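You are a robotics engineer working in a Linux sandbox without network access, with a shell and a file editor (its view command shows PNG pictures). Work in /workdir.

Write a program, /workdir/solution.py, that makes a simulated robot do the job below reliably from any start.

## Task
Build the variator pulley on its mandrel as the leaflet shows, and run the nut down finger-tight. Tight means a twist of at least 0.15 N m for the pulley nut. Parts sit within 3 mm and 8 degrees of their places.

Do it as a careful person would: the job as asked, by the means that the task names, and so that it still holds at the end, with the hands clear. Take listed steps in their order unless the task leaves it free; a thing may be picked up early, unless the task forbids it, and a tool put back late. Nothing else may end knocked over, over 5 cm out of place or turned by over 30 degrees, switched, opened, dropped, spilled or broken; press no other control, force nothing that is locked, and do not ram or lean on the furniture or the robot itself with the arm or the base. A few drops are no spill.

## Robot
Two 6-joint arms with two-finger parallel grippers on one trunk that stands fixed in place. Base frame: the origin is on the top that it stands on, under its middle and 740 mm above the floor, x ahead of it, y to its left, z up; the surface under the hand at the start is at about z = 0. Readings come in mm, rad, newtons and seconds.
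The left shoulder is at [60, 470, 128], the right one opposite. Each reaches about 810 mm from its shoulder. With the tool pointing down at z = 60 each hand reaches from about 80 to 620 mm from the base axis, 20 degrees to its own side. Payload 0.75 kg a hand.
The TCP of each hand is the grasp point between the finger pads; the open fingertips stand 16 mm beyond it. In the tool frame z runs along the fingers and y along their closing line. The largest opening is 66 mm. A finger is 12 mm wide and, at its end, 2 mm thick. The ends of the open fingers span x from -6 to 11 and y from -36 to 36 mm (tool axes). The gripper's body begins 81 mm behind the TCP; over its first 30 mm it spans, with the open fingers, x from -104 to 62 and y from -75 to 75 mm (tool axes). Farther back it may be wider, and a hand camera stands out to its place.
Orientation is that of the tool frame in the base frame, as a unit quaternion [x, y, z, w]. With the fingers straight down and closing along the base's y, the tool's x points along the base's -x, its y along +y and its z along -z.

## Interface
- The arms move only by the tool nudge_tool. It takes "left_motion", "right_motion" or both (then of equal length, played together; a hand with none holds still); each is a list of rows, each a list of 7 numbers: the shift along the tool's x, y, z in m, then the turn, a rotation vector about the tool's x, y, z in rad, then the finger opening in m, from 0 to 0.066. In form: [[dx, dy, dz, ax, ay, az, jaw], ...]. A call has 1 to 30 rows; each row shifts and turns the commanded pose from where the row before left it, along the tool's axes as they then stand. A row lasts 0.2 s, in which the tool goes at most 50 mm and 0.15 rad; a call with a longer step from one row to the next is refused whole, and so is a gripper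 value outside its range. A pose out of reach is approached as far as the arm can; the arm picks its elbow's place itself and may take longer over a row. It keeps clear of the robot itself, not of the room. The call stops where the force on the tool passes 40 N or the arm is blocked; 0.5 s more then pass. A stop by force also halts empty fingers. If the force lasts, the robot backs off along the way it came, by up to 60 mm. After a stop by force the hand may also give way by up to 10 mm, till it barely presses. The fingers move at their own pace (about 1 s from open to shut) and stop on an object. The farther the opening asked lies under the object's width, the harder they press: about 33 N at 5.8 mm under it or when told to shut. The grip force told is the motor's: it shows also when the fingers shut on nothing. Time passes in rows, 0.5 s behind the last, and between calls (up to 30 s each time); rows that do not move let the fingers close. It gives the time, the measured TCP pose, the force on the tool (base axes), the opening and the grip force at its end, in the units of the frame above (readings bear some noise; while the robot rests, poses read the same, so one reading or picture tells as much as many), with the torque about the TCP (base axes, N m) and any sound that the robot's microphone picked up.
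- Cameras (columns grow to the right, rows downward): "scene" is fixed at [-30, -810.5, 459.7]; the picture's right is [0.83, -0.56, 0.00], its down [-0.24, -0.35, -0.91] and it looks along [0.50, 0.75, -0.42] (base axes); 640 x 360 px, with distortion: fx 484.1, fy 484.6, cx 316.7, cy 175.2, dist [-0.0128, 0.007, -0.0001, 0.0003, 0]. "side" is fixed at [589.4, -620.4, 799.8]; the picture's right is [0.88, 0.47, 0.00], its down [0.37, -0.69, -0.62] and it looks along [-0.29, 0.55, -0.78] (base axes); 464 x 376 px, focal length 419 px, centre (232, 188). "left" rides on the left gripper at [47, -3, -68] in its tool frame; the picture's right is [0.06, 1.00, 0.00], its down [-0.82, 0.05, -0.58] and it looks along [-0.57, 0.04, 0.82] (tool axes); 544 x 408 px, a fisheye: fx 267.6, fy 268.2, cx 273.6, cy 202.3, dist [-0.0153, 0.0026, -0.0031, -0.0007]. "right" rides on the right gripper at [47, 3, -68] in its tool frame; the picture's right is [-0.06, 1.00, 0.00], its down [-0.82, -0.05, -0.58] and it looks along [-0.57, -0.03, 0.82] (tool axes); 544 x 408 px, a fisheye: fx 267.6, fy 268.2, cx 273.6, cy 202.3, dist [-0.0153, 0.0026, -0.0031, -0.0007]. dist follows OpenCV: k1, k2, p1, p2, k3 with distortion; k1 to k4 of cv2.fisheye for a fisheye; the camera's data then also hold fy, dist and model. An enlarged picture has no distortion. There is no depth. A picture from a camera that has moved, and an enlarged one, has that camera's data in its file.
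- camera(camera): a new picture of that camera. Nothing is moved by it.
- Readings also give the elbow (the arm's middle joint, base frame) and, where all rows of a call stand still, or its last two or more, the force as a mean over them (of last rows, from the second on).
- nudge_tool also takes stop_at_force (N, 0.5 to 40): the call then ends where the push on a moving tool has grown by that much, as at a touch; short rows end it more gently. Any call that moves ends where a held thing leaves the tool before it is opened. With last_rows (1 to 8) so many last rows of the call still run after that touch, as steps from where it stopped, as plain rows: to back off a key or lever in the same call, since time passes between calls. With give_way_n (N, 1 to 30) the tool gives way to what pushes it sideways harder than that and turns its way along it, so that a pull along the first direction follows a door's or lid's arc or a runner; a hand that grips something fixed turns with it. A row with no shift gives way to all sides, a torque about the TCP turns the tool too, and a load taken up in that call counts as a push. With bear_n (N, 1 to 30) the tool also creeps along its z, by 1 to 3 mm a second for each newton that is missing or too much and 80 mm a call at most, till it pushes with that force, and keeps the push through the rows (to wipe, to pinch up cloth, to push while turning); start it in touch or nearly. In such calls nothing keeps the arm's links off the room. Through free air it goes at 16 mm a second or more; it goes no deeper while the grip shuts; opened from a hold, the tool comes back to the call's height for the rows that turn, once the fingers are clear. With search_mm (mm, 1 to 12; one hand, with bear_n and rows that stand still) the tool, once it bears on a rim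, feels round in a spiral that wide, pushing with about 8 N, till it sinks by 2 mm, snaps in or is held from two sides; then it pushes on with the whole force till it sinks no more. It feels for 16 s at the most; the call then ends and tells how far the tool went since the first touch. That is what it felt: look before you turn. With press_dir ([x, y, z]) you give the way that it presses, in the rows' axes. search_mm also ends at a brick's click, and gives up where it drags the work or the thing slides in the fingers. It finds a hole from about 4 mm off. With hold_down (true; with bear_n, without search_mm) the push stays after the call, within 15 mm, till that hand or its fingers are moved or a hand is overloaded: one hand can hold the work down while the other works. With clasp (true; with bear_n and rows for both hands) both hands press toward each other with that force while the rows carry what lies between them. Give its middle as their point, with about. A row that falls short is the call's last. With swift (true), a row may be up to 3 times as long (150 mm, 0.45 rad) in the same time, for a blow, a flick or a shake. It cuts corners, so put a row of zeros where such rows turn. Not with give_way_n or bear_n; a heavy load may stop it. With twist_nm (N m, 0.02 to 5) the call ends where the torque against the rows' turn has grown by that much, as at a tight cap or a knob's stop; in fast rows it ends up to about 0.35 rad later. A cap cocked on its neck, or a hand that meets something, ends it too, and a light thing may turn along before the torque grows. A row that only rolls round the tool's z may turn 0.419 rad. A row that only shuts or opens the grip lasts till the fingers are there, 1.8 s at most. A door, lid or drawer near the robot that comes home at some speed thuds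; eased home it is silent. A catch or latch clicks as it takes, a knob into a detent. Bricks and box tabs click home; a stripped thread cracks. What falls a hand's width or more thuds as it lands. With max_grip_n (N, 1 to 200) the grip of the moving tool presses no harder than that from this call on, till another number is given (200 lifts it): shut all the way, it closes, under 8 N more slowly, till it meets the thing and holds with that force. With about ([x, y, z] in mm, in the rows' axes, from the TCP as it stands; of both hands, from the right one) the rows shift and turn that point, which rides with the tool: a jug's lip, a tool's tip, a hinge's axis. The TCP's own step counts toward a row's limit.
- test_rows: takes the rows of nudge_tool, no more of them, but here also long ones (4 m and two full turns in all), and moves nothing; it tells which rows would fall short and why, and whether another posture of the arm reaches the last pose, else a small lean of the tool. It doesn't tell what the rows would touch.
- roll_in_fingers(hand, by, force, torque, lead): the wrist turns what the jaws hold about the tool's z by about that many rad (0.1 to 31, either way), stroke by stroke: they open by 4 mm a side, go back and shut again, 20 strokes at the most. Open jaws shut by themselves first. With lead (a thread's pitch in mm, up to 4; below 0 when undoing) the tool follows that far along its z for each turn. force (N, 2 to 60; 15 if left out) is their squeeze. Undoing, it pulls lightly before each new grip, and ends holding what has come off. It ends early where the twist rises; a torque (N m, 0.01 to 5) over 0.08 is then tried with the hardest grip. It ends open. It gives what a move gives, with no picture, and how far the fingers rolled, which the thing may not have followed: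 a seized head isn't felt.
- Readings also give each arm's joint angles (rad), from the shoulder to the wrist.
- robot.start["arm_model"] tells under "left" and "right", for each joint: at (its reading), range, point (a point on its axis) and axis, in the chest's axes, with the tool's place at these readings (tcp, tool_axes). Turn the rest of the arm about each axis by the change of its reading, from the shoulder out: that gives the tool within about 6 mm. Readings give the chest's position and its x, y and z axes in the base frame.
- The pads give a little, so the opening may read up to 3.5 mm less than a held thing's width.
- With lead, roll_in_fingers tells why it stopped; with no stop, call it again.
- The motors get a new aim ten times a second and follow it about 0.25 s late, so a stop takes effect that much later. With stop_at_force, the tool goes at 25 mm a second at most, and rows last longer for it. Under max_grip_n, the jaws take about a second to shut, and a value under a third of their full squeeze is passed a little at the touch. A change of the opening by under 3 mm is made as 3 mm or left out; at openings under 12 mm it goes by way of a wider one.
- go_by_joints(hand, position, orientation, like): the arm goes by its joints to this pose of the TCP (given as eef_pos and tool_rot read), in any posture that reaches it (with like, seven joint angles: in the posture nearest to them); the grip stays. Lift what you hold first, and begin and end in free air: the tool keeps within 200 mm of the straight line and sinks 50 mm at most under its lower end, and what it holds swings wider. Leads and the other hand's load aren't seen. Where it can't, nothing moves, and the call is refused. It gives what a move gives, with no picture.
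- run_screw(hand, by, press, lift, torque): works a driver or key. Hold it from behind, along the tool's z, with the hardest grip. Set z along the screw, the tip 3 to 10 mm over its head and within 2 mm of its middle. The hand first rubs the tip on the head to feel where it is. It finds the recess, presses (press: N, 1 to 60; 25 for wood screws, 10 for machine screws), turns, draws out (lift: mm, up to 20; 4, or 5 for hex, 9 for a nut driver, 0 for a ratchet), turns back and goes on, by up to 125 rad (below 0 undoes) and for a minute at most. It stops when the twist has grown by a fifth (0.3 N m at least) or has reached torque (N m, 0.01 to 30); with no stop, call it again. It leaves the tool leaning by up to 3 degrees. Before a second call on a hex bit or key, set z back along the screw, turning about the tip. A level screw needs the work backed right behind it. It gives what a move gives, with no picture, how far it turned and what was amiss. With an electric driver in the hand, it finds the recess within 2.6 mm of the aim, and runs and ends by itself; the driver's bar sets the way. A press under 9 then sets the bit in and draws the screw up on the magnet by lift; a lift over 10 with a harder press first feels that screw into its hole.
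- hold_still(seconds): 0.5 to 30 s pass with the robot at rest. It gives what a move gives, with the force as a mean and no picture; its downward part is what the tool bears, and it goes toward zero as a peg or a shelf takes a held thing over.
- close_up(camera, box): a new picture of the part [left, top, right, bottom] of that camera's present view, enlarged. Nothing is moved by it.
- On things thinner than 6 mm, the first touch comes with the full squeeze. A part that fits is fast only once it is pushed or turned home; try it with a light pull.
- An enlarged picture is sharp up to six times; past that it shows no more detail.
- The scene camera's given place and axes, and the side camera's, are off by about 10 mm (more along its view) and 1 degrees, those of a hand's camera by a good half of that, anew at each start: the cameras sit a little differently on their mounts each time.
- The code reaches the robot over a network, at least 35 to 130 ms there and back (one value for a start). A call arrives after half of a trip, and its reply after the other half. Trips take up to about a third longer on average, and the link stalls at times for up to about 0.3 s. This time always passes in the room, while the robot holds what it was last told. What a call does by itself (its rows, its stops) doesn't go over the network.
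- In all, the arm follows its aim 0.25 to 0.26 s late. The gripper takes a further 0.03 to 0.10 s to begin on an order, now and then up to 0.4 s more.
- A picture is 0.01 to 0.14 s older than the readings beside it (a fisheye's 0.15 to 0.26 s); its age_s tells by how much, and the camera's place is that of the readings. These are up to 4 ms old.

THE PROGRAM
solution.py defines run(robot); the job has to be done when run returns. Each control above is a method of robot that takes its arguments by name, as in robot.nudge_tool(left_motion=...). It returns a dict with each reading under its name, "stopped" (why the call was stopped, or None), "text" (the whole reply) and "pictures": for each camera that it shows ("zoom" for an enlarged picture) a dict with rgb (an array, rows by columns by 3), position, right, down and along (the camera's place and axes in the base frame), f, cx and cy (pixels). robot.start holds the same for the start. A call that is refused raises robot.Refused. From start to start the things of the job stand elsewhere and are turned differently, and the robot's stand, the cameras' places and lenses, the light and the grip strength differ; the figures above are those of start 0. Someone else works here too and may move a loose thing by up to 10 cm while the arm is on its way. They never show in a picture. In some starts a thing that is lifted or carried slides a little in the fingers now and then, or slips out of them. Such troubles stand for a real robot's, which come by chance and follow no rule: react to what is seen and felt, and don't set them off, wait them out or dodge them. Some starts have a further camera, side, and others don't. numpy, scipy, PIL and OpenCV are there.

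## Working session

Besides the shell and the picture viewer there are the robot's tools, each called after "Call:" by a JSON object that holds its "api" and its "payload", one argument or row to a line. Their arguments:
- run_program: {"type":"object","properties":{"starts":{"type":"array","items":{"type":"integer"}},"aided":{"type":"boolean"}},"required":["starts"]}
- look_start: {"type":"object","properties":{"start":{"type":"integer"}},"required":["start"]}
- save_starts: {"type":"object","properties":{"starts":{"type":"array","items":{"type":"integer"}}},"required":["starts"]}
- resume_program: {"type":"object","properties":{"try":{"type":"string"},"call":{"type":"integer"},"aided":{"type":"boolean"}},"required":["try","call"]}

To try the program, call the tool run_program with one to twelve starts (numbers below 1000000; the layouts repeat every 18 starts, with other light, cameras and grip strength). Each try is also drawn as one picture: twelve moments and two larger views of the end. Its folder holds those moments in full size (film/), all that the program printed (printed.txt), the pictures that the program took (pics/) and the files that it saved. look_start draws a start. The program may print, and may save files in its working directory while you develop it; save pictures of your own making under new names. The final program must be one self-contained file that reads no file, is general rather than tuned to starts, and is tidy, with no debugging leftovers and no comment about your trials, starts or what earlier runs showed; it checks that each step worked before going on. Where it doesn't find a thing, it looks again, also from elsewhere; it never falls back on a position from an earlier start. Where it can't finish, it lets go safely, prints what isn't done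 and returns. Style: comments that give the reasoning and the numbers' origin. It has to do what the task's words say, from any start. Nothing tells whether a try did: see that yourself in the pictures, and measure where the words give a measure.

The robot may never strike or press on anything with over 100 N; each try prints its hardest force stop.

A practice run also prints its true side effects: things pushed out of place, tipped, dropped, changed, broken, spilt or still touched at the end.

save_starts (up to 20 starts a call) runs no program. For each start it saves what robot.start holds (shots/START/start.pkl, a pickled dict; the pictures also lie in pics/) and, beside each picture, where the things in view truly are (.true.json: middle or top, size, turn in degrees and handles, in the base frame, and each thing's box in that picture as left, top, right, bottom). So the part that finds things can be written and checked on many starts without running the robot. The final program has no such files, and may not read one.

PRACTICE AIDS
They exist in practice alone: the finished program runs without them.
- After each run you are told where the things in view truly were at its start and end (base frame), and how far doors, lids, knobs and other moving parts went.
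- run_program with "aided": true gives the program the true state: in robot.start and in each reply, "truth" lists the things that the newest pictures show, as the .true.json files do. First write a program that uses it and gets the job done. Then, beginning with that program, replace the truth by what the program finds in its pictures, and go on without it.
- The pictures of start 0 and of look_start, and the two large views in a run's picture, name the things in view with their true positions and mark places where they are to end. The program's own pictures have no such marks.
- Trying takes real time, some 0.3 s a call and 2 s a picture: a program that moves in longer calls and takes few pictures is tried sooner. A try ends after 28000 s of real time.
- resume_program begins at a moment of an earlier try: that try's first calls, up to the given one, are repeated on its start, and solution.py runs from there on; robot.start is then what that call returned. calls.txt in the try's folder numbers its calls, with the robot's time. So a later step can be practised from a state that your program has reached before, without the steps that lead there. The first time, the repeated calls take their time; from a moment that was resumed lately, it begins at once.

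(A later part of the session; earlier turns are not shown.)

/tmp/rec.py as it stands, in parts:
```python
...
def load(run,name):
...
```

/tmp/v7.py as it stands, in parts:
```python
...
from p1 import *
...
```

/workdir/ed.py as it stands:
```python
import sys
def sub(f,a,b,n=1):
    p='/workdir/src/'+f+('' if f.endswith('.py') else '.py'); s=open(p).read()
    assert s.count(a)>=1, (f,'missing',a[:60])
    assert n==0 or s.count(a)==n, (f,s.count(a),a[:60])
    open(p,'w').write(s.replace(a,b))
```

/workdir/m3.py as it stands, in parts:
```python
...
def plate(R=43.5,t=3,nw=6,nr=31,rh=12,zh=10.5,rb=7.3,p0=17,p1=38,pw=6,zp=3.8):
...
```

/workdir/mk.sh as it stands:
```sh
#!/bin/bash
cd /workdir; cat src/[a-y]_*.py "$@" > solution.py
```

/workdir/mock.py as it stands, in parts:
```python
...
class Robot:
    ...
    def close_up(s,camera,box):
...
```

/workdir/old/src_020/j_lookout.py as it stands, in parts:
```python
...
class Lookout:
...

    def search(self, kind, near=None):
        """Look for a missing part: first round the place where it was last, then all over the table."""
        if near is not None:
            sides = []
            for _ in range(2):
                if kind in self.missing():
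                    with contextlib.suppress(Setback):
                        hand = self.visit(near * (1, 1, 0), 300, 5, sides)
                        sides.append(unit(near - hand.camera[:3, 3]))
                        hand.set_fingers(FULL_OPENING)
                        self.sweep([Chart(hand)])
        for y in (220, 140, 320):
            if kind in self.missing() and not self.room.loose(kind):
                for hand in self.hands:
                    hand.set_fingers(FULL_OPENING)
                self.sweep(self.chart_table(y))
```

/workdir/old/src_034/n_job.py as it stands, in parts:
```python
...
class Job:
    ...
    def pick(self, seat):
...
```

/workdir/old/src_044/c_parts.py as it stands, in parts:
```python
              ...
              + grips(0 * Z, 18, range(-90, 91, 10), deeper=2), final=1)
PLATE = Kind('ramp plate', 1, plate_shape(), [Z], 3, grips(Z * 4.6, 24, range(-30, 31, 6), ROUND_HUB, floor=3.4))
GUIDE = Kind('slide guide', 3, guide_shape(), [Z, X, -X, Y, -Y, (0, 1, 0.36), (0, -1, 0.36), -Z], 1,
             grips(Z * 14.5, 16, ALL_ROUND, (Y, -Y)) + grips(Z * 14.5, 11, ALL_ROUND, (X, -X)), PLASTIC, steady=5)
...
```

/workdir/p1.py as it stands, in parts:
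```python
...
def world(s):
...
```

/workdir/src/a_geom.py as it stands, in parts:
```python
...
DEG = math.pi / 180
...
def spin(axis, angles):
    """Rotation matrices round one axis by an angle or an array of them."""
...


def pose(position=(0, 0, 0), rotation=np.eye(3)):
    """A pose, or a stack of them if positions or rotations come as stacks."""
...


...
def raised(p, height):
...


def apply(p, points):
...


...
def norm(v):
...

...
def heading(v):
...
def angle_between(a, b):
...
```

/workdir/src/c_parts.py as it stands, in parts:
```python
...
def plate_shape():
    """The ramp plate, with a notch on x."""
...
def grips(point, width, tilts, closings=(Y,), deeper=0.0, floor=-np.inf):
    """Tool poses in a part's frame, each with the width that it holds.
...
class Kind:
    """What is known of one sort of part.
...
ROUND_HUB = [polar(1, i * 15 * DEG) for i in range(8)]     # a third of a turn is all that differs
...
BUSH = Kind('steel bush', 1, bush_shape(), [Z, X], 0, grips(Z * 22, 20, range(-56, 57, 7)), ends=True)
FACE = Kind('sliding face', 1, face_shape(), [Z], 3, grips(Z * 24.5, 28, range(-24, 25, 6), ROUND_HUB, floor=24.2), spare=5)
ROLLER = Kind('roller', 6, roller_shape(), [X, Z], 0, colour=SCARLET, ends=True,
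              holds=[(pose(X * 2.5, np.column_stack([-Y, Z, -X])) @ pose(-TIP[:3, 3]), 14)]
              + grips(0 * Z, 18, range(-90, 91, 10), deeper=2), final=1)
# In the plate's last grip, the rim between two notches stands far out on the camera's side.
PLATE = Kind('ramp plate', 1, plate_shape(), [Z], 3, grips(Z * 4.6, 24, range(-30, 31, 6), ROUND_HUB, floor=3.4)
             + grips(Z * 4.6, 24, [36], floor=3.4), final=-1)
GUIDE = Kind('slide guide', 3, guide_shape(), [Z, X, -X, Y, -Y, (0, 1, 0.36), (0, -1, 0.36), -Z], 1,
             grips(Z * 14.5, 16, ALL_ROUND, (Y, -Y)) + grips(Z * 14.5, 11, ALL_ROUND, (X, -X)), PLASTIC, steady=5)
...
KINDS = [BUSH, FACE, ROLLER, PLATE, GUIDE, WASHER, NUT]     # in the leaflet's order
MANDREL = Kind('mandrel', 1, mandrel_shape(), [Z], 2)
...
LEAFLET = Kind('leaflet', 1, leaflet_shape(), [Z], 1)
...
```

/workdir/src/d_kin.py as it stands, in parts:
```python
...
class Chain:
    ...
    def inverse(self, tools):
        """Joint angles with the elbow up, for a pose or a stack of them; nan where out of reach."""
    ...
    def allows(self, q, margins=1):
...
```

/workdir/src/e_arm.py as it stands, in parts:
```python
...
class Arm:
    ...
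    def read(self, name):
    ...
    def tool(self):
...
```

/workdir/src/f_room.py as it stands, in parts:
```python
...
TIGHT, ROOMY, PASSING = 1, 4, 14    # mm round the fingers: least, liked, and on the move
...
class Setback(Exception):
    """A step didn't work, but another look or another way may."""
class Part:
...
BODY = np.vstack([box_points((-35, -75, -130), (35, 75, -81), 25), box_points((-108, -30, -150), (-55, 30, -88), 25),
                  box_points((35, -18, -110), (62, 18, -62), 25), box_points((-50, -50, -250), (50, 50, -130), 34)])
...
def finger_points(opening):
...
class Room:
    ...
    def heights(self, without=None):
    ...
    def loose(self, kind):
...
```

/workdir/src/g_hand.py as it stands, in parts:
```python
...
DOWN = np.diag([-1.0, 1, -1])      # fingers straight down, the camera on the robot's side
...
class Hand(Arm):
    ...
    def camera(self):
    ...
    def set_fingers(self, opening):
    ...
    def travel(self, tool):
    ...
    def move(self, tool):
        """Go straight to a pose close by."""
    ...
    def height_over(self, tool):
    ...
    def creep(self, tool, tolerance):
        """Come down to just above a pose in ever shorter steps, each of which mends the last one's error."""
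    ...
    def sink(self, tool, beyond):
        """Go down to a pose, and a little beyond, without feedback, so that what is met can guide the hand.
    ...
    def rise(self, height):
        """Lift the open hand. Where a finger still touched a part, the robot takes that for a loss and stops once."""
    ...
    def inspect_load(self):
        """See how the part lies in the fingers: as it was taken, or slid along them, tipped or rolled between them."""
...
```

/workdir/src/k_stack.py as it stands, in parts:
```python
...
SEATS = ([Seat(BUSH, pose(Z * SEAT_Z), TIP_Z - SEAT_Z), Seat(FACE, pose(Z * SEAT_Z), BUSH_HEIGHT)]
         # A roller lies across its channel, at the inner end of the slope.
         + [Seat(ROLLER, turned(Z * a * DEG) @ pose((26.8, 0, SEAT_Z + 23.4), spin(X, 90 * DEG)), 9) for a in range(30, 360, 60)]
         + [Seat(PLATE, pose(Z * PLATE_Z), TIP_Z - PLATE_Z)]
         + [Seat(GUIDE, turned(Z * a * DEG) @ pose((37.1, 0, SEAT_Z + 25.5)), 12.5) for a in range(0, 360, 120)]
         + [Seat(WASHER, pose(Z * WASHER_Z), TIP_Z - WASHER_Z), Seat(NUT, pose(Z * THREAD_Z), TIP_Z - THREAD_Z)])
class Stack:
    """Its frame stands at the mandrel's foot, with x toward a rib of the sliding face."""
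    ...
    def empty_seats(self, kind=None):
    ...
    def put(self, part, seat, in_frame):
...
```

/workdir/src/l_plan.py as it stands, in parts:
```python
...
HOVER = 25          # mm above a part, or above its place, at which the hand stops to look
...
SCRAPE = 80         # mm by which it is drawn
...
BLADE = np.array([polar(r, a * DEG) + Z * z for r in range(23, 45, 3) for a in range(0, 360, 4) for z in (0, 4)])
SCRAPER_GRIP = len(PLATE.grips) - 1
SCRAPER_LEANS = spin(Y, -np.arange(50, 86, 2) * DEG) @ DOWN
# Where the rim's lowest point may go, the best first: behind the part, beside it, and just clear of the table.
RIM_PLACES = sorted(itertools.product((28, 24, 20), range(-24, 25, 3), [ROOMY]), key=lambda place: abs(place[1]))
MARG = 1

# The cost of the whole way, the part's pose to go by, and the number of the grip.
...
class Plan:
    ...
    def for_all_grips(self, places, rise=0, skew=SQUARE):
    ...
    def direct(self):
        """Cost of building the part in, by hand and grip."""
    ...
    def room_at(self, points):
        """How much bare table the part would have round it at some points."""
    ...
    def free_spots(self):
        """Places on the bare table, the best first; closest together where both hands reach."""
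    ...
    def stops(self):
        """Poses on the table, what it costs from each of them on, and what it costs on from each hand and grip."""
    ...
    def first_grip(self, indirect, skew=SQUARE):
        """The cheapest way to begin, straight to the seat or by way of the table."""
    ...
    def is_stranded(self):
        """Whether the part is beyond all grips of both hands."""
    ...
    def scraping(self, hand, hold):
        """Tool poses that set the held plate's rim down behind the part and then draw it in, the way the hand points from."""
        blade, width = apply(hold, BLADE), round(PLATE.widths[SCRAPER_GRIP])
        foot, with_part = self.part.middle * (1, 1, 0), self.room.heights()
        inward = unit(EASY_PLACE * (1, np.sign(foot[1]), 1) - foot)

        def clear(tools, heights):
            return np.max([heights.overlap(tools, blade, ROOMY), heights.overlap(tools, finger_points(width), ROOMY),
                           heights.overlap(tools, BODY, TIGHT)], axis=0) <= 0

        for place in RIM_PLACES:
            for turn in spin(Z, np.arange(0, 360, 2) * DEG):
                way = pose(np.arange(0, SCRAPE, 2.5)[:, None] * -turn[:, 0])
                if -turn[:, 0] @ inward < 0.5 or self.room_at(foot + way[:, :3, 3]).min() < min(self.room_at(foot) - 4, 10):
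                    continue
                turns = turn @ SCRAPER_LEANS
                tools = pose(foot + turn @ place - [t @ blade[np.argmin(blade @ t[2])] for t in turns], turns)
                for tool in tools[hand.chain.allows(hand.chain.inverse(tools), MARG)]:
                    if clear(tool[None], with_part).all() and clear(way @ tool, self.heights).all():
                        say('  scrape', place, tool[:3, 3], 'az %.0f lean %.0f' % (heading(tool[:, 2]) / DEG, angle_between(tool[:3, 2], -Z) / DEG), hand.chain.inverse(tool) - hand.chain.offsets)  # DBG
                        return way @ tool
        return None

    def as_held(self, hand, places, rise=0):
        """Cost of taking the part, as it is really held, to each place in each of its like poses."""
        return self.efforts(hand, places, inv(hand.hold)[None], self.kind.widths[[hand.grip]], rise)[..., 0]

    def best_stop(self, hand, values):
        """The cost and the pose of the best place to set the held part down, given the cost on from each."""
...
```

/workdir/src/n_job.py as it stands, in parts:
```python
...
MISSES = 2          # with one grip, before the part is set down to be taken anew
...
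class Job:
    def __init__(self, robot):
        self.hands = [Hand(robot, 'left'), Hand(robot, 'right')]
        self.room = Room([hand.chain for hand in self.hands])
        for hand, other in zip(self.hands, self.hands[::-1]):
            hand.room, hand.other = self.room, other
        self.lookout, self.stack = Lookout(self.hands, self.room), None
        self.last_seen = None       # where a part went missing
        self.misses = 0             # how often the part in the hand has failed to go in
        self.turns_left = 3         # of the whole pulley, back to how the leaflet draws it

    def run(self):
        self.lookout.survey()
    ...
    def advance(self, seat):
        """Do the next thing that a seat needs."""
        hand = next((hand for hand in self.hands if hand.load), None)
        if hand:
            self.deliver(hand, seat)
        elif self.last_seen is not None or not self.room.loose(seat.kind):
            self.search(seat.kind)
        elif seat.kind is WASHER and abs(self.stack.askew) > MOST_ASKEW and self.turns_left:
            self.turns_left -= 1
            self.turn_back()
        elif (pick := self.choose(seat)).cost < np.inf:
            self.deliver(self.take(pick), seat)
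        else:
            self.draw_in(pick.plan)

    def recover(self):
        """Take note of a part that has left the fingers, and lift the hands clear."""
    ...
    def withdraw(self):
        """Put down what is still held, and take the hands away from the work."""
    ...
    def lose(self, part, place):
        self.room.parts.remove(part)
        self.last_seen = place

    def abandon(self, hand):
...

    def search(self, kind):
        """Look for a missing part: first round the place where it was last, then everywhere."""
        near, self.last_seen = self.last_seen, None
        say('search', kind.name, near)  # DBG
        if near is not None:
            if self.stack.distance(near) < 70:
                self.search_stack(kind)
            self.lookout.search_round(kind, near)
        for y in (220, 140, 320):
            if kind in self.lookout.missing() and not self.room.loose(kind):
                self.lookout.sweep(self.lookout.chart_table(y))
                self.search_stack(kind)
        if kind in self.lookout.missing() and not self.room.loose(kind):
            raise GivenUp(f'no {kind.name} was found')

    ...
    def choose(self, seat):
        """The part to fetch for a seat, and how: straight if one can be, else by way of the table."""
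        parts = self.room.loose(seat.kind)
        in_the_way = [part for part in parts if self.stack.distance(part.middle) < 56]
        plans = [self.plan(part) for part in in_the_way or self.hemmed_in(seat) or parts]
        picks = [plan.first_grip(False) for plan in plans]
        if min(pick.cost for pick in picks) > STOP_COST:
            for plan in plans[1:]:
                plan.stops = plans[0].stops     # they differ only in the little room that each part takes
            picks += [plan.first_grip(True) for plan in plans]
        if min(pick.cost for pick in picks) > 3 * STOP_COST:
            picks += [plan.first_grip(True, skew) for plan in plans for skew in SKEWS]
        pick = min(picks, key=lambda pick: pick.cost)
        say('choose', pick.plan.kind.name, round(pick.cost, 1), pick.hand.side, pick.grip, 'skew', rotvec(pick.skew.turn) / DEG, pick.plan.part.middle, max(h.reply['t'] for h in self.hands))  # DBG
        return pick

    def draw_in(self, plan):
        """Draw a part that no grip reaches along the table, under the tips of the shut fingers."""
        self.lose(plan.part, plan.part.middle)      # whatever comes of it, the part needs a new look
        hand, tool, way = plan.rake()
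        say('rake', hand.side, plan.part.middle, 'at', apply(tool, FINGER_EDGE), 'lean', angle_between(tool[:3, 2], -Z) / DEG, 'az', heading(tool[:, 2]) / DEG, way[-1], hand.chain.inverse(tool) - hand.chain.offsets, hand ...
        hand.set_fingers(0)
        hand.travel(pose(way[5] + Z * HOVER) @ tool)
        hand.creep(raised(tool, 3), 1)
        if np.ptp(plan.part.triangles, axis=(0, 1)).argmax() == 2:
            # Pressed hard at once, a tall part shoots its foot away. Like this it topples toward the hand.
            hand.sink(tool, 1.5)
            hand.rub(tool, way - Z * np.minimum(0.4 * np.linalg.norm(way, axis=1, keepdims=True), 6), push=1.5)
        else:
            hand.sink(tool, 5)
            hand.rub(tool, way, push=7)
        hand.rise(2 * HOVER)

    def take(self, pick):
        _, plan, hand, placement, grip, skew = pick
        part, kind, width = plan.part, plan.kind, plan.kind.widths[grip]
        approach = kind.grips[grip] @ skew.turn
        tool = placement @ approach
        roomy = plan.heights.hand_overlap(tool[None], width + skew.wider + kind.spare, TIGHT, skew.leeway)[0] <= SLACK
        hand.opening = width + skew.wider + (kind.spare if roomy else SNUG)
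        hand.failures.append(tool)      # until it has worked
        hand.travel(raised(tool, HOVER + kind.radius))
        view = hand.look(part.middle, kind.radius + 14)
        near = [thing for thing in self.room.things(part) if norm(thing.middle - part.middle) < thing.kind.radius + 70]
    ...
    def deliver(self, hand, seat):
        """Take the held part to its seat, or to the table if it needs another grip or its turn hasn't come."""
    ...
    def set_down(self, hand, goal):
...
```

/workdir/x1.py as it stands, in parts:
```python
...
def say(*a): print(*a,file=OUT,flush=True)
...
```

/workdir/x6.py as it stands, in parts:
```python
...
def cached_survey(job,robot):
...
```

```bash
cd /workdir && kill -- -$(cat /tmp/bash_jobs.1000/cc43a5be2129/pid); python3 - <<'EOF'
s=open('src/l_plan.py').read()
a=s.index("        for place in RIM_PLACES:"); b=s.index("    def as_held(")
s=s[:a]+'''        turns = spin(Z, np.arange(0, 360, 2) * DEG)
        ways = -turns[:, None, :, 0] * np.arange(0, SCRAPE, 2.5)[:, None]
        room = self.room_at(foot + ways)
        good = (ways[:, -1] @ inward > SCRAPE / 2) & (room.min(axis=1) >= min(room[0, 0] - 4, 10))
        turns, ways = turns[good], pose(ways[good])
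        leans = pose([-lean @ blade[np.argmin(blade @ lean[2])] for lean in SCRAPER_LEANS], SCRAPER_LEANS)
        for place in RIM_PLACES:
            tools = (pose(foot, turns) @ pose(place))[:, None] @ leans
            for turn, lean in zip(*np.nonzero(hand.chain.allows(hand.chain.inverse(tools), MARG))):
                path = ways[turn] @ tools[turn, lean]
                if clear(path[:1], with_part).all() and clear(path, self.heights).all():
                    say('  scrape', place, path[0, :3, 3], 'az %.0f lean %.0f' % (heading(path[0, :, 2]) / DEG, angle_between(path[0, :3, 2], -Z) / DEG), hand.chain.inverse(path[0]) - hand.chain.offsets)  # DBG
                    return path
        return None

'''+s[b:]
open('src/l_plan.py','w').write(s)
EOF
sed -n 1,75p src/a_geom.py; OMP_NUM_THREADS=1 timeout 300 python3 -u /tmp/v7.py
```

```text
import collections
import contextlib
import functools
import itertools
import math

import cv2
import numpy as np
from scipy import ndimage
from scipy.optimize import least_squares
from scipy.spatial.transform import Rotation

DEG = math.pi / 180
X, Y, Z = np.eye(3)
inv = np.linalg.inv


# --------------------------------------------------------------------------
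# Poses are 4x4 matrices; lengths are in mm.
# --------------------------------------------------------------------------

def rot(vector):
    return cv2.Rodrigues(np.asarray(vector, float))[0]


def rotvec(matrix):
    m = matrix
    sine = np.array([m[2, 1] - m[1, 2], m[0, 2] - m[2, 0], m[1, 0] - m[0, 1]]) / 2
    cosine, size = (m[0, 0] + m[1, 1] + m[2, 2] - 1) / 2, math.sqrt(sine @ sine)
    if cosine < -0.99:
        return Rotation.from_matrix(m[:3, :3]).as_rotvec()
    return sine * (math.atan2(size, cosine) / size if size > 1e-12 else 1.0)


def spin(axis, angles):
    """Rotation matrices round one axis by an angle or an array of them."""
    x, y, z = axis
    cross = np.array([[0, -z, y], [z, 0, -x], [-y, x, 0]])
    angles = np.asarray(angles)[..., None, None]
    return np.eye(3) + np.sin(angles) * cross + (1 - np.cos(angles)) * (cross @ cross)


def pose(position=(0, 0, 0), rotation=np.eye(3)):
    """A pose, or a stack of them if positions or rotations come as stacks."""
    out = np.zeros(np.broadcast_shapes(np.shape(position)[:-1], np.shape(rotation)[:-2]) + (4, 4))
    out[..., :3, :3], out[..., :3, 3], out[..., 3, 3] = rotation, position, 1
    return out


def turned(vector, about=(0, 0, 0)):
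    """The pose that turns by a rotation vector round a point."""
    rotation = rot(vector)
    return pose(about - rotation @ about, rotation)


def upright(position, yaw=0.0):
    return pose(position, spin(Z, yaw))


def raised(p, height):
    return pose(Z * height) @ p


def apply(p, points):
    return np.asarray(points, float) @ p[:3, :3].T + p[:3, 3]


def unit(v):
    v = np.asarray(v, float)
    return v / (np.linalg.norm(v, axis=-1, keepdims=True) + 1e-12)


def norm(v):
    return float(np.linalg.norm(v))

24 1     False 0.5s
24 0.5     False 0.7s
30 1   scrape (20, 24, 4) [-46.41 -86.56  51.71] az 164 lean 78 [ 1.32  0.51  2.15  1.52  1.34 -2.7 ]
    True 0.8s
30 0.5   scrape (24, 24, 4) [-50.26 -85.46  51.71] az 164 lean 78 [ 1.33  0.51  2.15  1.53  1.34 -2.7 ]
    True 1.1s
36 1     False 1.0s
36 0.5   scrape (24, 24, 4) [-48.29 -86.36  50.88] az 162 lean 76 [ 1.33  0.48  2.18  1.55  1.29 -2.69]
    True 1.1s
[('sliding face', False), ('ramp plate', False), ('washer', False), ('steel bush', False), ('slide guide', False), ('slide guide', False), ('nut', False), ('slide guide', True)] 0.5837128162384033
24 1     False 0.3s
24 0.5   scrape (20, 24, 4) [-49.44 -85.44  53.22] az 166 lean 78 [ 1.33  0.52  2.12  1.5   1.36 -2.67]
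    True 0.4s
30 1     False 0.5s
30 0.5   scrape (24, 24, 4) [-49.5  -85.65  51.71] az 164 lean 78 [ 1.33  0.51  2.15  1.53  1.34 -2.69]
    True 0.8s
36 1     False 0.7s
36 0.5   scrape (24, 24, 4) [-47.53 -86.55  50.88] az 162 lean 76 [ 1.33  0.48  2.18  1.54  1.29 -2.69]
    True 1.2s
[('sliding face', False), ('ramp plate', False), ('washer', False), ('steel bush', False), ('slide guide', False), ('nut', False), ('slide guide', False), ('slide guide', True)] 0.538384199142456
24 1   scrape (20, 24, 4) [-49.48 -87.84  53.22] az 170 lean 78 [ 1.33  0.54  2.07  1.44  1.4  -2.67]
    True 0.6s
24 0.5   scrape (20, 21, 4) [-51.24 -84.98  53.22] az 164 lean 78 [ 1.33  0.51  2.14  1.54  1.34 -2.71]
    True 0.6s
30 1   scrape (20, 21, 4) [-48.22 -86.57  51.71] az 160 lean 78 [ 1.33  0.49  2.2   1.61  1.31 -2.74]
    True 0.7s
30 0.5   scrape (20, 18, 4) [-47.91 -83.88  51.71] az 158 lean 78 [ 1.33  0.48  2.22  1.64  1.29 -2.75]
    True 0.6s
36 1   scrape (24, 21, 4) [-47.57 -86.04  50.88] az 164 lean 76 [ 1.33  0.49  2.15  1.51  1.31 -2.69]
    True 1.0s
36 0.5   scrape (24, 21, 4) [-48.37 -86.14  50.88] az 162 lean 76 [ 1.33  0.48  2.17  1.55  1.29 -2.71]
    True 1.3s
[('sliding face', False), ('ramp plate', False), ('washer', False), ('steel bush', False), ('slide guide', False), ('slide guide', False), ('nut', False), ('slide guide', True)] 0.588925838470459
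```

```bash
cd /workdir && cat > x10.py <<'EOF'

def run(robot):
    job=Job(robot); cached_survey(job,robot); room=job.room
    h=job.hands[1]; h.set_fingers(22)
    for lean in (0,62,70,78,86):
        R=spin(Z,150*DEG)@spin(Y,-lean*DEG)@DOWN
        T=pose((20,-190,0),R)
        low=min(apply(T,BODY)[:,2].min(),apply(T,finger_points(22))[:,2].min())
        T=raised(T,-low)
        try:
            h.travel(raised(T,25)); h.creep(raised(T,5),1.5)
            left=h.sink(T,25)
            say('LEAN',lean,'model',T[2,3],'touch at',h.tool[2,3],h.read('contact_force'),h.read('wrist_torque'))
            with contextlib.suppress(Exception): robot.close_up(camera='side',box=[150,250,330,376])
            robot.camera(camera='scene')
            h.rise(40)
        except Setback as e: say('SETBACK',e); job.recover()
    job.withdraw()
EOF
sed -n '/^import os/,$p' x6.py > x7.py; ./mk.sh x1.py x7.py x10.py
```

```text
(no output)
```

Call:
{"api": "run_program", "payload": {
  "starts": [7]
}}

```text
start 7: the program ran to its end; ended at 67 s after 51 calls; force stops 0; side effects: none; picture: runs/047_start7/film.png
truly, at the start (base frame, mm): steel bush middle [332.0, 207.0, 17.0], turned -57.0 degrees; sliding pulley face middle [208.0, 309.0, 19.0], turned 175.0 degrees; ramp plate middle [377.0, 472.0, 5.0], turned 92.0 degrees; roller weight middle [141.0, -70.0, 17.0], turned -90.0 degrees; roller weight middle [141.0, -115.0, 17.0], turned -90.0 degrees; roller weight middle [141.0, -160.0, 17.0], turned -90.0 degrees; roller weight middle [179.0, -70.0, 17.0], turned -90.0 degrees; roller weight middle [179.0, -115.0, 17.0], turned -90.0 degrees; roller weight middle [179.0, -160.0, 17.0], turned -90.0 degrees; slide guide middle [106.0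, 79.0, 10.0], turned 28.0 degrees; slide guide middle [346.0, -212.0, 10.0], turned 96.0 degrees; slide guide middle [-45.0, -60.0, 10.0], turned 108.0 degrees; thick washer middle [267.0, -194.0, 18.0], turned -90.0 degrees; pulley nut middle [327.0, -40.0, 7.0], turned -60.0 degrees; leaflet middle [471.0, 30.0, 133.0], turned -89.0 degrees
truly, at the end (base frame, mm): steel bush middle [332.0, 207.0, 17.0], turned -57.0 degrees; sliding pulley face middle [208.0, 309.0, 19.0], turned 175.0 degrees; ramp plate middle [377.0, 472.0, 5.0], turned 92.0 degrees; roller weight middle [141.0, -70.0, 17.0], turned -90.0 degrees; roller weight middle [141.0, -115.0, 17.0], turned -90.0 degrees; roller weight middle [141.0, -160.0, 17.0], turned -90.0 degrees; roller weight middle [179.0, -70.0, 17.0], turned -90.0 degrees; roller weight middle [179.0, -115.0, 17.0], turned -90.0 degrees; roller weight middle [179.0, -160.0, 17.0], turned -90.0 degrees; slide guide middle [106.0, 79.0, 10.0], turned 28.0 degrees; slide guide middle [346.0, -212.0, 10.0], turned 96.0 degrees; slide guide middle [-45.0, -60.0, 10.0], turned 108.0 degrees; thick washer middle [267.0, -194.0, 18.0], turned -90.0 degrees; pulley nut middle [327.0, -40.0, 7.0], turned -60.0 degrees
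```

```bash
cd /workdir && grep -v "creep" runs/047_*/out.txt | cut -c1-200; ls runs/047_start7/pics | head -30
```

```text
SETBACK there is no clear way
   sink 3.7 [0.575 0.723 4.303] [-2.7, -4.3, 3.8]
   sink -1.3 [ 0.846  1.284 -0.61 ] [-2.0, -3.3, 3.7]
   sink -6.3 [ 0.741  0.983 -6.089] [-2.5, -3.1, 3.8]
   sink -11.3 [ 0.838  0.993 -9.402] [-0.4, -7.2, 12.8]
   sink -16.3 [ 1.131  1.498 -9.285] [-2.2, -12.6, 32.0]
LEAN 62 model 25.635513864528235 touch at 16.350515176537726 [-2.2, -12.6, 32.0] [-1.69, -2.76, -0.73]
   sink 3.1 [ 0.289 -0.129  3.703] [1.7, 2.6, 3.7]
   sink -1.9 [ 0.595  0.167 -1.338] [-3.1, -3.8, 5.3]
   sink -6.9 [ 0.354 -0.029 -5.442] [-1.0, -2.2, 4.5]
   sink -11.9 [ 0.748 -0.144 -6.886] [-3.7, -8.5, 23.8]
LEAN 70 model 37.055693602534845 touch at 30.169503138041833 [-3.7, -8.5, 23.8] [-1.36, -2.21, -0.45]
   sink 1.8 [0.786 0.385 1.497] [-1.9, -2.5, 5.1]
   sink -3.2 [ 1.198  1.028 -3.431] [-1.6, -3.3, 4.8]
   sink -8.2 [ 1.346  0.981 -3.518] [-3.5, -9.5, 30.0]
LEAN 78 model 47.75462641479486 touch at 44.23642350731625 [-3.5, -9.5, 30.0] [-1.69, -2.47, -0.52]
   sink 3.8 [0.551 0.844 5.201] [-2.5, -4.1, 4.2]
   sink -1.2 [0.479 0.644 1.002] [-2.2, -2.8, 4.6]
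  REACH [ 0.929  0.477  2.552  1.467  1.489 -3.087] [('right hand out of reach, approached as far as the arm can', 'row 1 (row 1: joint 6 at its end (1 is at the shoulder); short by 5.0 mm and 0.0 rad
SETBACK the right hand was stopped: out of reach
000_left.json
000_left.png
000_right.json
000_right.png
000_scene.json
000_scene.png
000_side.json
000_side.png
021_zoom.json
021_zoom.png
022_scene.json
022_scene.png
032_zoom.json
032_zoom.png
033_scene.json
033_scene.png
043_zoom.json
043_zoom.png
044_scene.json
044_scene.png
```

```bash
cd /workdir && python3 - <<'EOF'
from ed import sub
s=open('src/n_job.py').read()
a=s.index("    def draw_in(self"); b=s.index("    def take(self")
s=s[:a]+'''    def stranded(self):
        """Plans for the parts that no grip reaches."""
        plans = [self.plan(part) for kind in KINDS if kind is not PLATE for part in self.room.loose(kind)]
        return [plan for plan in plans if plan.is_stranded()]

    def draw_in(self, part):
        """Take the next step toward scraping a part in with the ramp plate."""
        hand = min(self.hands, key=lambda hand: norm(hand.chain.shoulder - part.middle))
        plan = self.plan(self.room.loose(PLATE)[0])
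        plan.direct = np.full_like(plan.direct, np.inf)
        plan.direct[self.hands.index(hand), SCRAPER_GRIP] = 0
        holder = self.take(plan.first_grip(True))
        self.misses = MISSES        # whatever happens, the plate goes back to the table
        if holder is not hand or hand.grip != SCRAPER_GRIP:
            return self.set_down(holder, plan.best_stop(holder, plan.stops[1])[1])
        self.scrapes_left -= 1
        path = self.plan(part).scraping(hand, hand.hold)
        hand.travel(raised(path[0], 2 * HOVER))
        hand.inspect_load()
        path = self.plan(part).scraping(hand, hand.hold)
        path = raised(path, 1 - ROOMY)
        hand.move(raised(path[0], HOVER))
        self.lose(part, part.middle + (path[-1] - path[0])[:3, 3] * 0.7)
        hand.creep(path[0], 1.5)
        hand.rub(path[0], (path - path[0])[:, :3, 3], push=hand.height_over(path[0]))
        hand.rise(2 * HOVER)

'''+s[b:]
open('src/n_job.py','w').write(s)
sub('n_job','''        elif self.last_seen is not None or not self.room.loose(seat.kind):
            self.search(seat.kind)
''','''        elif self.lost or not self.room.loose(seat.kind):
            self.search(*self.lost or [seat.kind])
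''')
sub('n_job','''        elif (pick := self.choose(seat)).cost < np.inf:
            self.deliver(self.take(pick), seat)
        else:
            self.draw_in(pick.plan)
''','''        elif seat.kind is PLATE and self.scrapes_left and (plans := self.stranded()):
            self.draw_in(plans[0].part)
        else:
            self.deliver(self.take(self.choose(seat)), seat)
''')
sub('n_job',"        self.last_seen = None       # where a part went missing\n","        self.lost = None            # the kind of a part that went missing, and where\n")
sub('n_job',"        self.turns_left = 3         # of the whole pulley, back to how the leaflet draws it\n","        self.turns_left = 3         # of the whole pulley, back to how the leaflet draws it\n        self.scrapes_left = 3       # at parts that are out of reach\n")
sub('n_job',"        self.last_seen = place\n","        self.lost = part.kind, place\n")
sub('n_job','''    def search(self, kind):''','''    def search(self, kind, near=None):''')
sub('n_job',"        near, self.last_seen = self.last_seen, None\n","        self.lost = None\n")
sub('n_job','''  # DBG
        return pick
''','''  # DBG
        return pick
''')
sub('n_job','''        _, plan, hand, placement, grip, skew = pick
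''','''        cost, plan, hand, placement, grip, skew = pick
        if cost == np.inf:
            raise Setback('no grip on it is within reach')
''')
sub('c_parts','''# In the plate's last grip, the rim between two notches stands far out on the camera's side.
PLATE = Kind('ramp plate', 1, plate_shape(), [Z], 3, grips(Z * 4.6, 24, range(-30, 31, 6), ROUND_HUB, floor=3.4)
             + grips(Z * 4.6, 24, [36], floor=3.4), final=-1)
''','''PLATE = Kind('ramp plate', 1, plate_shape(), [Z], 3, grips(Z * 4.6, 24, range(-30, 31, 6), ROUND_HUB, floor=3.4))
''')
sub('l_plan',"SCRAPER_GRIP = len(PLATE.grips) - 1\n","SCRAPER_GRIP = 76\n")
sub('l_plan',"MARG = 1\n","MARG = 0.5\n")
EOF
grep -n "last_seen" src/*.py x*.py; sed -n 68,95p src/c_parts.py
cat > x6.py <<'EOF'

def run(robot):
    job=Job(robot); cached_survey(job,robot); job.stack=Stack(job.room); room=job.room
    say('survey',[(p.middle) for p in room.parts if p.kind is GUIDE],job.hands[1].chain.offsets/DEG)
    seat=job.stack.empty_seats(PLATE)[0]
    for n in range(14):
        try:
            if not job.lost and not any(h.load for h in job.hands):
                st=job.stranded(); say('GUIDES',[(p.middle,p.pose[2,:3]) for p in room.loose(GUIDE)],len(st))
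                if not st or not job.scrapes_left: break
            job.advance(seat)
        except Setback as e: say('SETBACK',e); job.recover()
    job.withdraw()
_rub=Hand.rub
def rub(self,tool,shifts,**k):
    def shot():
        with contextlib.suppress(Exception): self.robot.close_up(camera='side',box=[150,280,290,376])
    shot(); self.robot.camera(camera=self.side)
    _rub(self,tool,shifts,**k); shot(); self.robot.camera(camera=self.side)
Hand.rub=rub
EOF
./mk.sh x1.py x7.py x6.py
```

```text
x6.py:10:                near,job.last_seen=job.last_seen,None
x8.py:10:            job.lookout.search_round(GUIDE,job.last_seen)
        rib.line((36.4, side * 2, 36.1), (44.6, side * 2, 36.1), 0.7)
        rib.line((36.4, side * 1.07, RIB_TOP), (44.6, side * 1.07, RIB_TOP), 0.7)
        rib.line((36.4, side * 2, 22.2), (36.4, side * 2, 36.1), 0.7)
    for i in range(6):
        shape.add(wall, turned(Z * i * 60 * DEG))
    for i in range(3):
        shape.add(rib, turned(Z * i * 120 * DEG))
    return shape


def plate_shape():
    """The ramp plate, with a notch on x."""
    radius, thick, half, bottom = 43.7, 2.5, 5.73, 31.2
    gap, mouth = math.asin(half / radius), math.sqrt(radius ** 2 - half ** 2)
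    sector = np.array([polar(radius, a) for a in np.linspace(gap, 120 * DEG - gap, 10)]
                      + [polar(9, 90 * DEG - 9.5 * DEG), polar(9, 30 * DEG + 9.5 * DEG)])
    third = Shape().block(sector, sector + Z * thick).box((7.15, -half, 0), (bottom, half, thick))
    third.circle(radius, thick, 1.5, gap, 120 * DEG - gap).circle(radius, 0, 3, gap, 120 * DEG - gap)
    for z in (0, thick):
        third.line((bottom, -half, z), (bottom, half, z), 0.7)
        for side in (-1, 1):
            third.line((bottom, side * half, z), (mouth, side * half, z), 0.7)
    pad = Shape().box((17.5, -5.1, thick), (38.7, 5.1, 3.9)).outline(rectangle(17.5, 38.7, -5.1, 5.1, 3.9), 3)
    shape = Shape().lathe([(12, 0), (12, PLATE_HEIGHT), (7.15, PLATE_HEIGHT), (7.15, 0)])
    for i in range(3):
        shape.add(third, turned(Z * i * 120 * DEG))
    for i in range(6):
        shape.add(pad, turned(Z * (30 + i * 60) * DEG))
```

Call:
{"api": "run_program", "payload": {
  "starts": [7,25,43,61]
}}

```text
start 7: the program ran to its end; ended at 42 s after 6 calls; force stops 0; side effects: none; picture: runs/048_start7/film.png
truly, at the start (base frame, mm): steel bush middle [332.0, 207.0, 17.0], turned -57.0 degrees; sliding pulley face middle [208.0, 309.0, 19.0], turned 175.0 degrees; ramp plate middle [377.0, 472.0, 5.0], turned 92.0 degrees; roller weight middle [141.0, -70.0, 17.0], turned -90.0 degrees; roller weight middle [141.0, -115.0, 17.0], turned -90.0 degrees; roller weight middle [141.0, -160.0, 17.0], turned -90.0 degrees; roller weight middle [179.0, -70.0, 17.0], turned -90.0 degrees; roller weight middle [179.0, -115.0, 17.0], turned -90.0 degrees; roller weight middle [179.0, -160.0, 17.0], turned -90.0 degrees; slide guide middle [106.0,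 79.0, 10.0], turned 28.0 degrees; slide guide middle [346.0, -212.0, 10.0], turned 96.0 degrees; slide guide middle [-45.0, -60.0, 10.0], turned 108.0 degrees; thick washer middle [267.0, -194.0, 18.0], turned -90.0 degrees; pulley nut middle [327.0, -40.0, 7.0], turned -60.0 degrees; leaflet middle [471.0, 30.0, 133.0], turned -89.0 degrees
truly, at the end (base frame, mm): steel bush middle [332.0, 207.0, 17.0], turned -57.0 degrees; sliding pulley face middle [208.0, 309.0, 19.0], turned 175.0 degrees; ramp plate middle [377.0, 472.0, 5.0], turned 92.0 degrees; roller weight middle [141.0, -70.0, 17.0], turned -90.0 degrees; roller weight middle [141.0, -115.0, 17.0], turned -90.0 degrees; roller weight middle [141.0, -160.0, 17.0], turned -90.0 degrees; roller weight middle [179.0, -70.0, 17.0], turned -90.0 degrees; roller weight middle [179.0, -115.0, 17.0], turned -90.0 degrees; roller weight middle [179.0, -160.0, 17.0], turned -90.0 degrees; slide guide middle [106.0, 79.0, 10.0], turned 28.0 degrees; slide guide middle [346.0, -212.0, 10.0], turned 96.0 degrees; slide guide middle [-45.0, -60.0, 10.0], turned 108.0 degrees; thick washer middle [267.0, -194.0, 18.0], turned -90.0 degrees; pulley nut middle [327.0, -40.0, 7.0], turned -60.0 degrees

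start 25: the program ran to its end; ended at 42 s after 6 calls; force stops 0; side effects: none; picture: runs/048_start25/film.png
truly, at the start (base frame, mm): steel bush middle [332.0, 207.0, 17.0], turned -57.0 degrees; sliding pulley face middle [208.0, 309.0, 19.0], turned 175.0 degrees; ramp plate middle [377.0, 472.0, 5.0], turned 92.0 degrees; roller weight middle [141.0, -70.0, 17.0], turned -90.0 degrees; roller weight middle [141.0, -115.0, 17.0], turned -90.0 degrees; roller weight middle [141.0, -160.0, 17.0], turned -90.0 degrees; roller weight middle [179.0, -70.0, 17.0], turned -90.0 degrees; roller weight middle [179.0, -115.0, 17.0], turned -90.0 degrees; roller weight middle [179.0, -160.0, 17.0], turned -90.0 degrees; slide guide middle [106.0, 79.0, 10.0], turned 28.0 degrees; slide guide middle [346.0, -212.0, 10.0], turned 96.0 degrees; slide guide middle [-45.0, -60.0, 10.0], turned 108.0 degrees; thick washer middle [267.0, -194.0, 18.0], turned -90.0 degrees; pulley nut middle [327.0, -40.0, 7.0], turned -60.0 degrees; leaflet middle [471.0, 30.0, 133.0], turned -89.0 degrees
truly, at the end (base frame, mm): steel bush middle [332.0, 207.0, 17.0], turned -57.0 degrees; sliding pulley face middle [208.0, 309.0, 19.0], turned 175.0 degrees; ramp plate middle [377.0, 472.0, 5.0], turned 92.0 degrees; roller weight middle [141.0, -70.0, 17.0], turned -90.0 degrees; roller weight middle [141.0, -115.0, 17.0], turned -90.0 degrees; roller weight middle [141.0, -160.0, 17.0], turned -90.0 degrees; roller weight middle [179.0, -70.0, 17.0], turned -90.0 degrees; roller weight middle [179.0, -115.0, 17.0], turned -90.0 degrees; roller weight middle [179.0, -160.0, 17.0], turned -90.0 degrees; slide guide middle [106.0, 79.0, 10.0], turned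 28.0 degrees; slide guide middle [346.0, -212.0, 10.0], turned 96.0 degrees; slide guide middle [-45.0, -60.0, 10.0], turned 108.0 degrees; thick washer middle [267.0, -194.0, 18.0], turned -90.0 degrees; pulley nut middle [327.0, -40.0, 7.0], turned -60.0 degrees

start 43: the program ran to its end; ended at 42 s after 6 calls; force stops 0; side effects: none; picture: runs/048_start43/film.png
truly, at the start (base frame, mm): steel bush middle [332.0, 207.0, 17.0], turned -57.0 degrees; sliding pulley face middle [208.0, 309.0, 19.0], turned 175.0 degrees; ramp plate middle [377.0, 472.0, 5.0], turned 92.0 degrees; roller weight middle [141.0, -70.0, 17.0], turned -90.0 degrees; roller weight middle [141.0, -115.0, 17.0], turned -90.0 degrees; roller weight middle [141.0, -160.0, 17.0], turned -90.0 degrees; roller weight middle [179.0, -70.0, 17.0], turned -90.0 degrees; roller weight middle [179.0, -115.0, 17.0], turned -90.0 degrees; roller weight middle [179.0, -160.0, 17.0], turned -90.0 degrees; slide guide middle [106.0, 79.0, 10.0], turned 28.0 degrees; slide guide middle [346.0, -212.0, 10.0], turned 96.0 degrees; slide guide middle [-45.0, -60.0, 10.0], turned 108.0 degrees; thick washer middle [267.0, -194.0, 18.0], turned -90.0 degrees; pulley nut middle [327.0, -40.0, 7.0], turned -60.0 degrees; leaflet middle [471.0, 30.0, 133.0], turned -89.0 degrees
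truly, at the end (base frame, mm): steel bush middle [332.0, 207.0, 17.0], turned -57.0 degrees; sliding pulley face middle [208.0, 309.0, 19.0], turned 175.0 degrees; ramp plate middle [377.0, 472.0, 5.0], turned 92.0 degrees; roller weight middle [141.0, -70.0, 17.0], turned -90.0 degrees; roller weight middle [141.0, -115.0, 17.0], turned -90.0 degrees; roller weight middle [141.0, -160.0, 17.0], turned -90.0 degrees; roller weight middle [179.0, -70.0, 17.0], turned -90.0 degrees; roller weight middle [179.0, -115.0, 17.0], turned -90.0 degrees; roller weight middle [179.0, -160.0, 17.0], turned -90.0 degrees; slide guide middle [106.0, 79.0, 10.0], turned 28.0 degrees; slide guide middle [346.0, -212.0, 10.0], turned 96.0 degrees; slide guide middle [-45.0, -60.0, 10.0], turned 108.0 degrees; thick washer middle [267.0, -194.0, 18.0], turned -90.0 degrees; pulley nut middle [327.0, -40.0, 7.0], turned -60.0 degrees

start 61: the program ran to its end; ended at 42 s after 6 calls; force stops 0; side effects: none; picture: runs/048_start61/film.png
truly, at the start (base frame, mm): steel bush middle [332.0, 207.0, 17.0], turned -57.0 degrees; sliding pulley face middle [208.0, 309.0, 19.0], turned 175.0 degrees; ramp plate middle [377.0, 472.0, 5.0], turned 92.0 degrees; roller weight middle [141.0, -70.0, 17.0], turned -90.0 degrees; roller weight middle [141.0, -115.0, 17.0], turned -90.0 degrees; roller weight middle [141.0, -160.0, 17.0], turned -90.0 degrees; roller weight middle [179.0, -70.0, 17.0], turned -90.0 degrees; roller weight middle [179.0, -115.0, 17.0], turned -90.0 degrees; roller weight middle [179.0, -160.0, 17.0], turned -90.0 degrees; slide guide middle [106.0, 79.0, 10.0], turned 28.0 degrees; slide guide middle [346.0, -212.0, 10.0],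 turned 96.0 degrees; slide guide middle [-45.0, -60.0, 10.0], turned 108.0 degrees; thick washer middle [267.0, -194.0, 18.0], turned -90.0 degrees; pulley nut middle [327.0, -40.0, 7.0], turned -60.0 degrees; leaflet middle [471.0, 30.0, 133.0], turned -89.0 degrees
truly, at the end (base frame, mm): steel bush middle [332.0, 207.0, 17.0], turned -57.0 degrees; sliding pulley face middle [208.0, 309.0, 19.0], turned 175.0 degrees; ramp plate middle [377.0, 472.0, 5.0], turned 92.0 degrees; roller weight middle [141.0, -70.0, 17.0], turned -90.0 degrees; roller weight middle [141.0, -115.0, 17.0], turned -90.0 degrees; roller weight middle [141.0, -160.0, 17.0], turned -90.0 degrees; roller weight middle [179.0, -70.0, 17.0], turned -90.0 degrees; roller weight middle [179.0, -115.0, 17.0], turned -90.0 degrees; roller weight middle [179.0, -160.0, 17.0], turned -90.0 degrees; slide guide middle [106.0, 79.0, 10.0], turned 28.0 degrees; slide guide middle [346.0, -212.0, 10.0], turned 96.0 degrees; slide guide middle [-45.0, -60.0, 10.0], turned 108.0 degrees; thick washer middle [267.0, -194.0, 18.0], turned -90.0 degrees; pulley nut middle [327.0, -40.0, 7.0], turned -60.0 degrees
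```

```bash
cd /workdir && head -8 runs/048_start7/out.txt | cut -c1-250
```

```text
survey [array([ 342.832, -211.45 ,    9.96 ]), array([99.861, 79.798, 10.747]), array([-50.063, -60.55 ,  10.589])] [ 0.489  0.416 -0.433 -1.044  1.389  2.787]
GUIDES [(array([ 342.832, -211.45 ,    9.96 ]), array([0.002, 0.   , 1.   ])), (array([99.861, 79.798, 10.747]), array([0.002, 0.003, 1.   ])), (array([-50.063, -60.55 ,  10.589]), array([0.006, 0.001, 1.   ]))] 1
SETBACK no grip on it is within reach
GUIDES [(array([ 342.832, -211.45 ,    9.96 ]), array([0.002, 0.   , 1.   ])), (array([99.861, 79.798, 10.747]), array([0.002, 0.003, 1.   ])), (array([-50.063, -60.55 ,  10.589]), array([0.006, 0.001, 1.   ]))] 1
SETBACK no grip on it is within reach
GUIDES [(array([ 342.832, -211.45 ,    9.96 ]), array([0.002, 0.   , 1.   ])), (array([99.861, 79.798, 10.747]), array([0.002, 0.003, 1.   ])), (array([-50.063, -60.55 ,  10.589]), array([0.006, 0.001, 1.   ]))] 1
SETBACK no grip on it is within reach
GUIDES [(array([ 342.832, -211.45 ,    9.96 ]), array([0.002, 0.   , 1.   ])), (array([99.861, 79.798, 10.747]), array([0.002, 0.003, 1.   ])), (array([-50.063, -60.55 ,  10.589]), array([0.006, 0.001, 1.   ]))] 1
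```

```bash
cd /workdir && cat > /tmp/v8.py <<'EOF'
import sys; sys.path.insert(0,'/workdir')
from p1 import *
import dev; dev.say=print
hands,room=world(7); stack=Stack(room)
K={k.name:k for k in KINDS+[MANDREL,LEAFLET]}
for f in sorted(glob.glob('states/*.pkl'))[:1]:
    d=pickle.load(open(f,'rb')); room.ground=d['ground']; room.mandrel,room.leaflet,*room.parts=[Part(K[n],P) for n,P in d['things']]
    p=room.loose(PLATE)[0]; seat=stack.empty_seats(PLATE)[0]
    plan=Plan(hands,room,p,stack.frame@seat.pose,seat.entry)
    print(plan.for_all_grips(p.pose[None]).min(axis=(1,2,3)))
    print(plan.free_spots())
    places=plan.stops[0]; th=plan.for_all_grips(places).min(axis=2)
    print(th.shape, th[1].min(axis=0)[66:77], th[0].min(axis=0)[66:77])
    print(PLATE.grips[76])
EOF
OMP_NUM_THREADS=1 timeout 300 python3 -u /tmp/v8.py
```

```text
[0.01  inf]
[array([130, 210,   0]), array([ 140, -280,    0]), array([ 420, -270,    0]), array([320, 280,   0]), array([470, 330,   0])]
(2, 20, 88) [1.04 0.64 0.36 0.16 0.04 0.   0.04 0.16 0.36 0.64 1.  ] [1.   0.64 0.36 0.16 0.04 0.   0.04 0.16 0.36 0.64 1.  ]
[[-0.87  0.   -0.5  10.86]
 [ 0.    1.    0.   -0.  ]
 [ 0.5   0.   -0.87 18.43]
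 [ 0.    0.    0.    1.  ]]
```

```bash
cd /workdir && cat > /tmp/v8.py <<'EOF'
import sys; sys.path.insert(0,'/workdir')
from p1 import *
import dev; dev.say=print
hands,room=world(7); 
K={k.name:k for k in KINDS+[MANDREL,LEAFLET]}
for f in sorted(glob.glob('states/*.pkl'))[:1]:
    d=pickle.load(open(f,'rb')); room.ground=d['ground']; room.mandrel,room.leaflet,*room.parts=[Part(K[n],P) for n,P in d['things']]
    stack=Stack(room)
    for seat in SEATS:
        if seat.kind in (BUSH,FACE,ROLLER): stack.put(room.loose(seat.kind)[0],seat,seat.pose)
    p=room.loose(PLATE)[0]; seat=stack.empty_seats(PLATE)[0]
    plan=Plan(hands,room,p,stack.frame@seat.pose,seat.entry)
    print(room.mandrel.pose[:3,3],plan.for_all_grips(p.pose[None]).min(axis=(1,2,3)), plan.direct.min(axis=1))
    print(plan.free_spots())
    places=plan.stops[0]; th=plan.for_all_grips(places).min(axis=2)
    print(th.min(axis=2).reshape(2,-1,4).min(axis=2), th[1,:,76].reshape(-1,4).min(axis=1))
    m=plan.heights.maps[0]; im=cv2.applyColorMap(np.uint8(np.clip(np.log1p(m)*45,0,255)),cv2.COLORMAP_VIRIDIS)[::-1,::-1]
    cv2.imwrite('v/h7.png',im[300:,200:1200])
EOF
OMP_NUM_THREADS=1 timeout 300 python3 -u /tmp/v8.py
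```

```text
[235.48  90.65   0.  ] [0.01  inf] [0.  1.4]
[array([130, 240,   0]), array([ 140, -280,    0]), array([290, 250,   0]), array([ 420, -270,    0]), array([420, 330,   0])]
[[0.    inf 0.    inf 0.05]
 [ inf 0.    inf 0.06  inf]] [ inf 1.    inf 1.01  inf]
```

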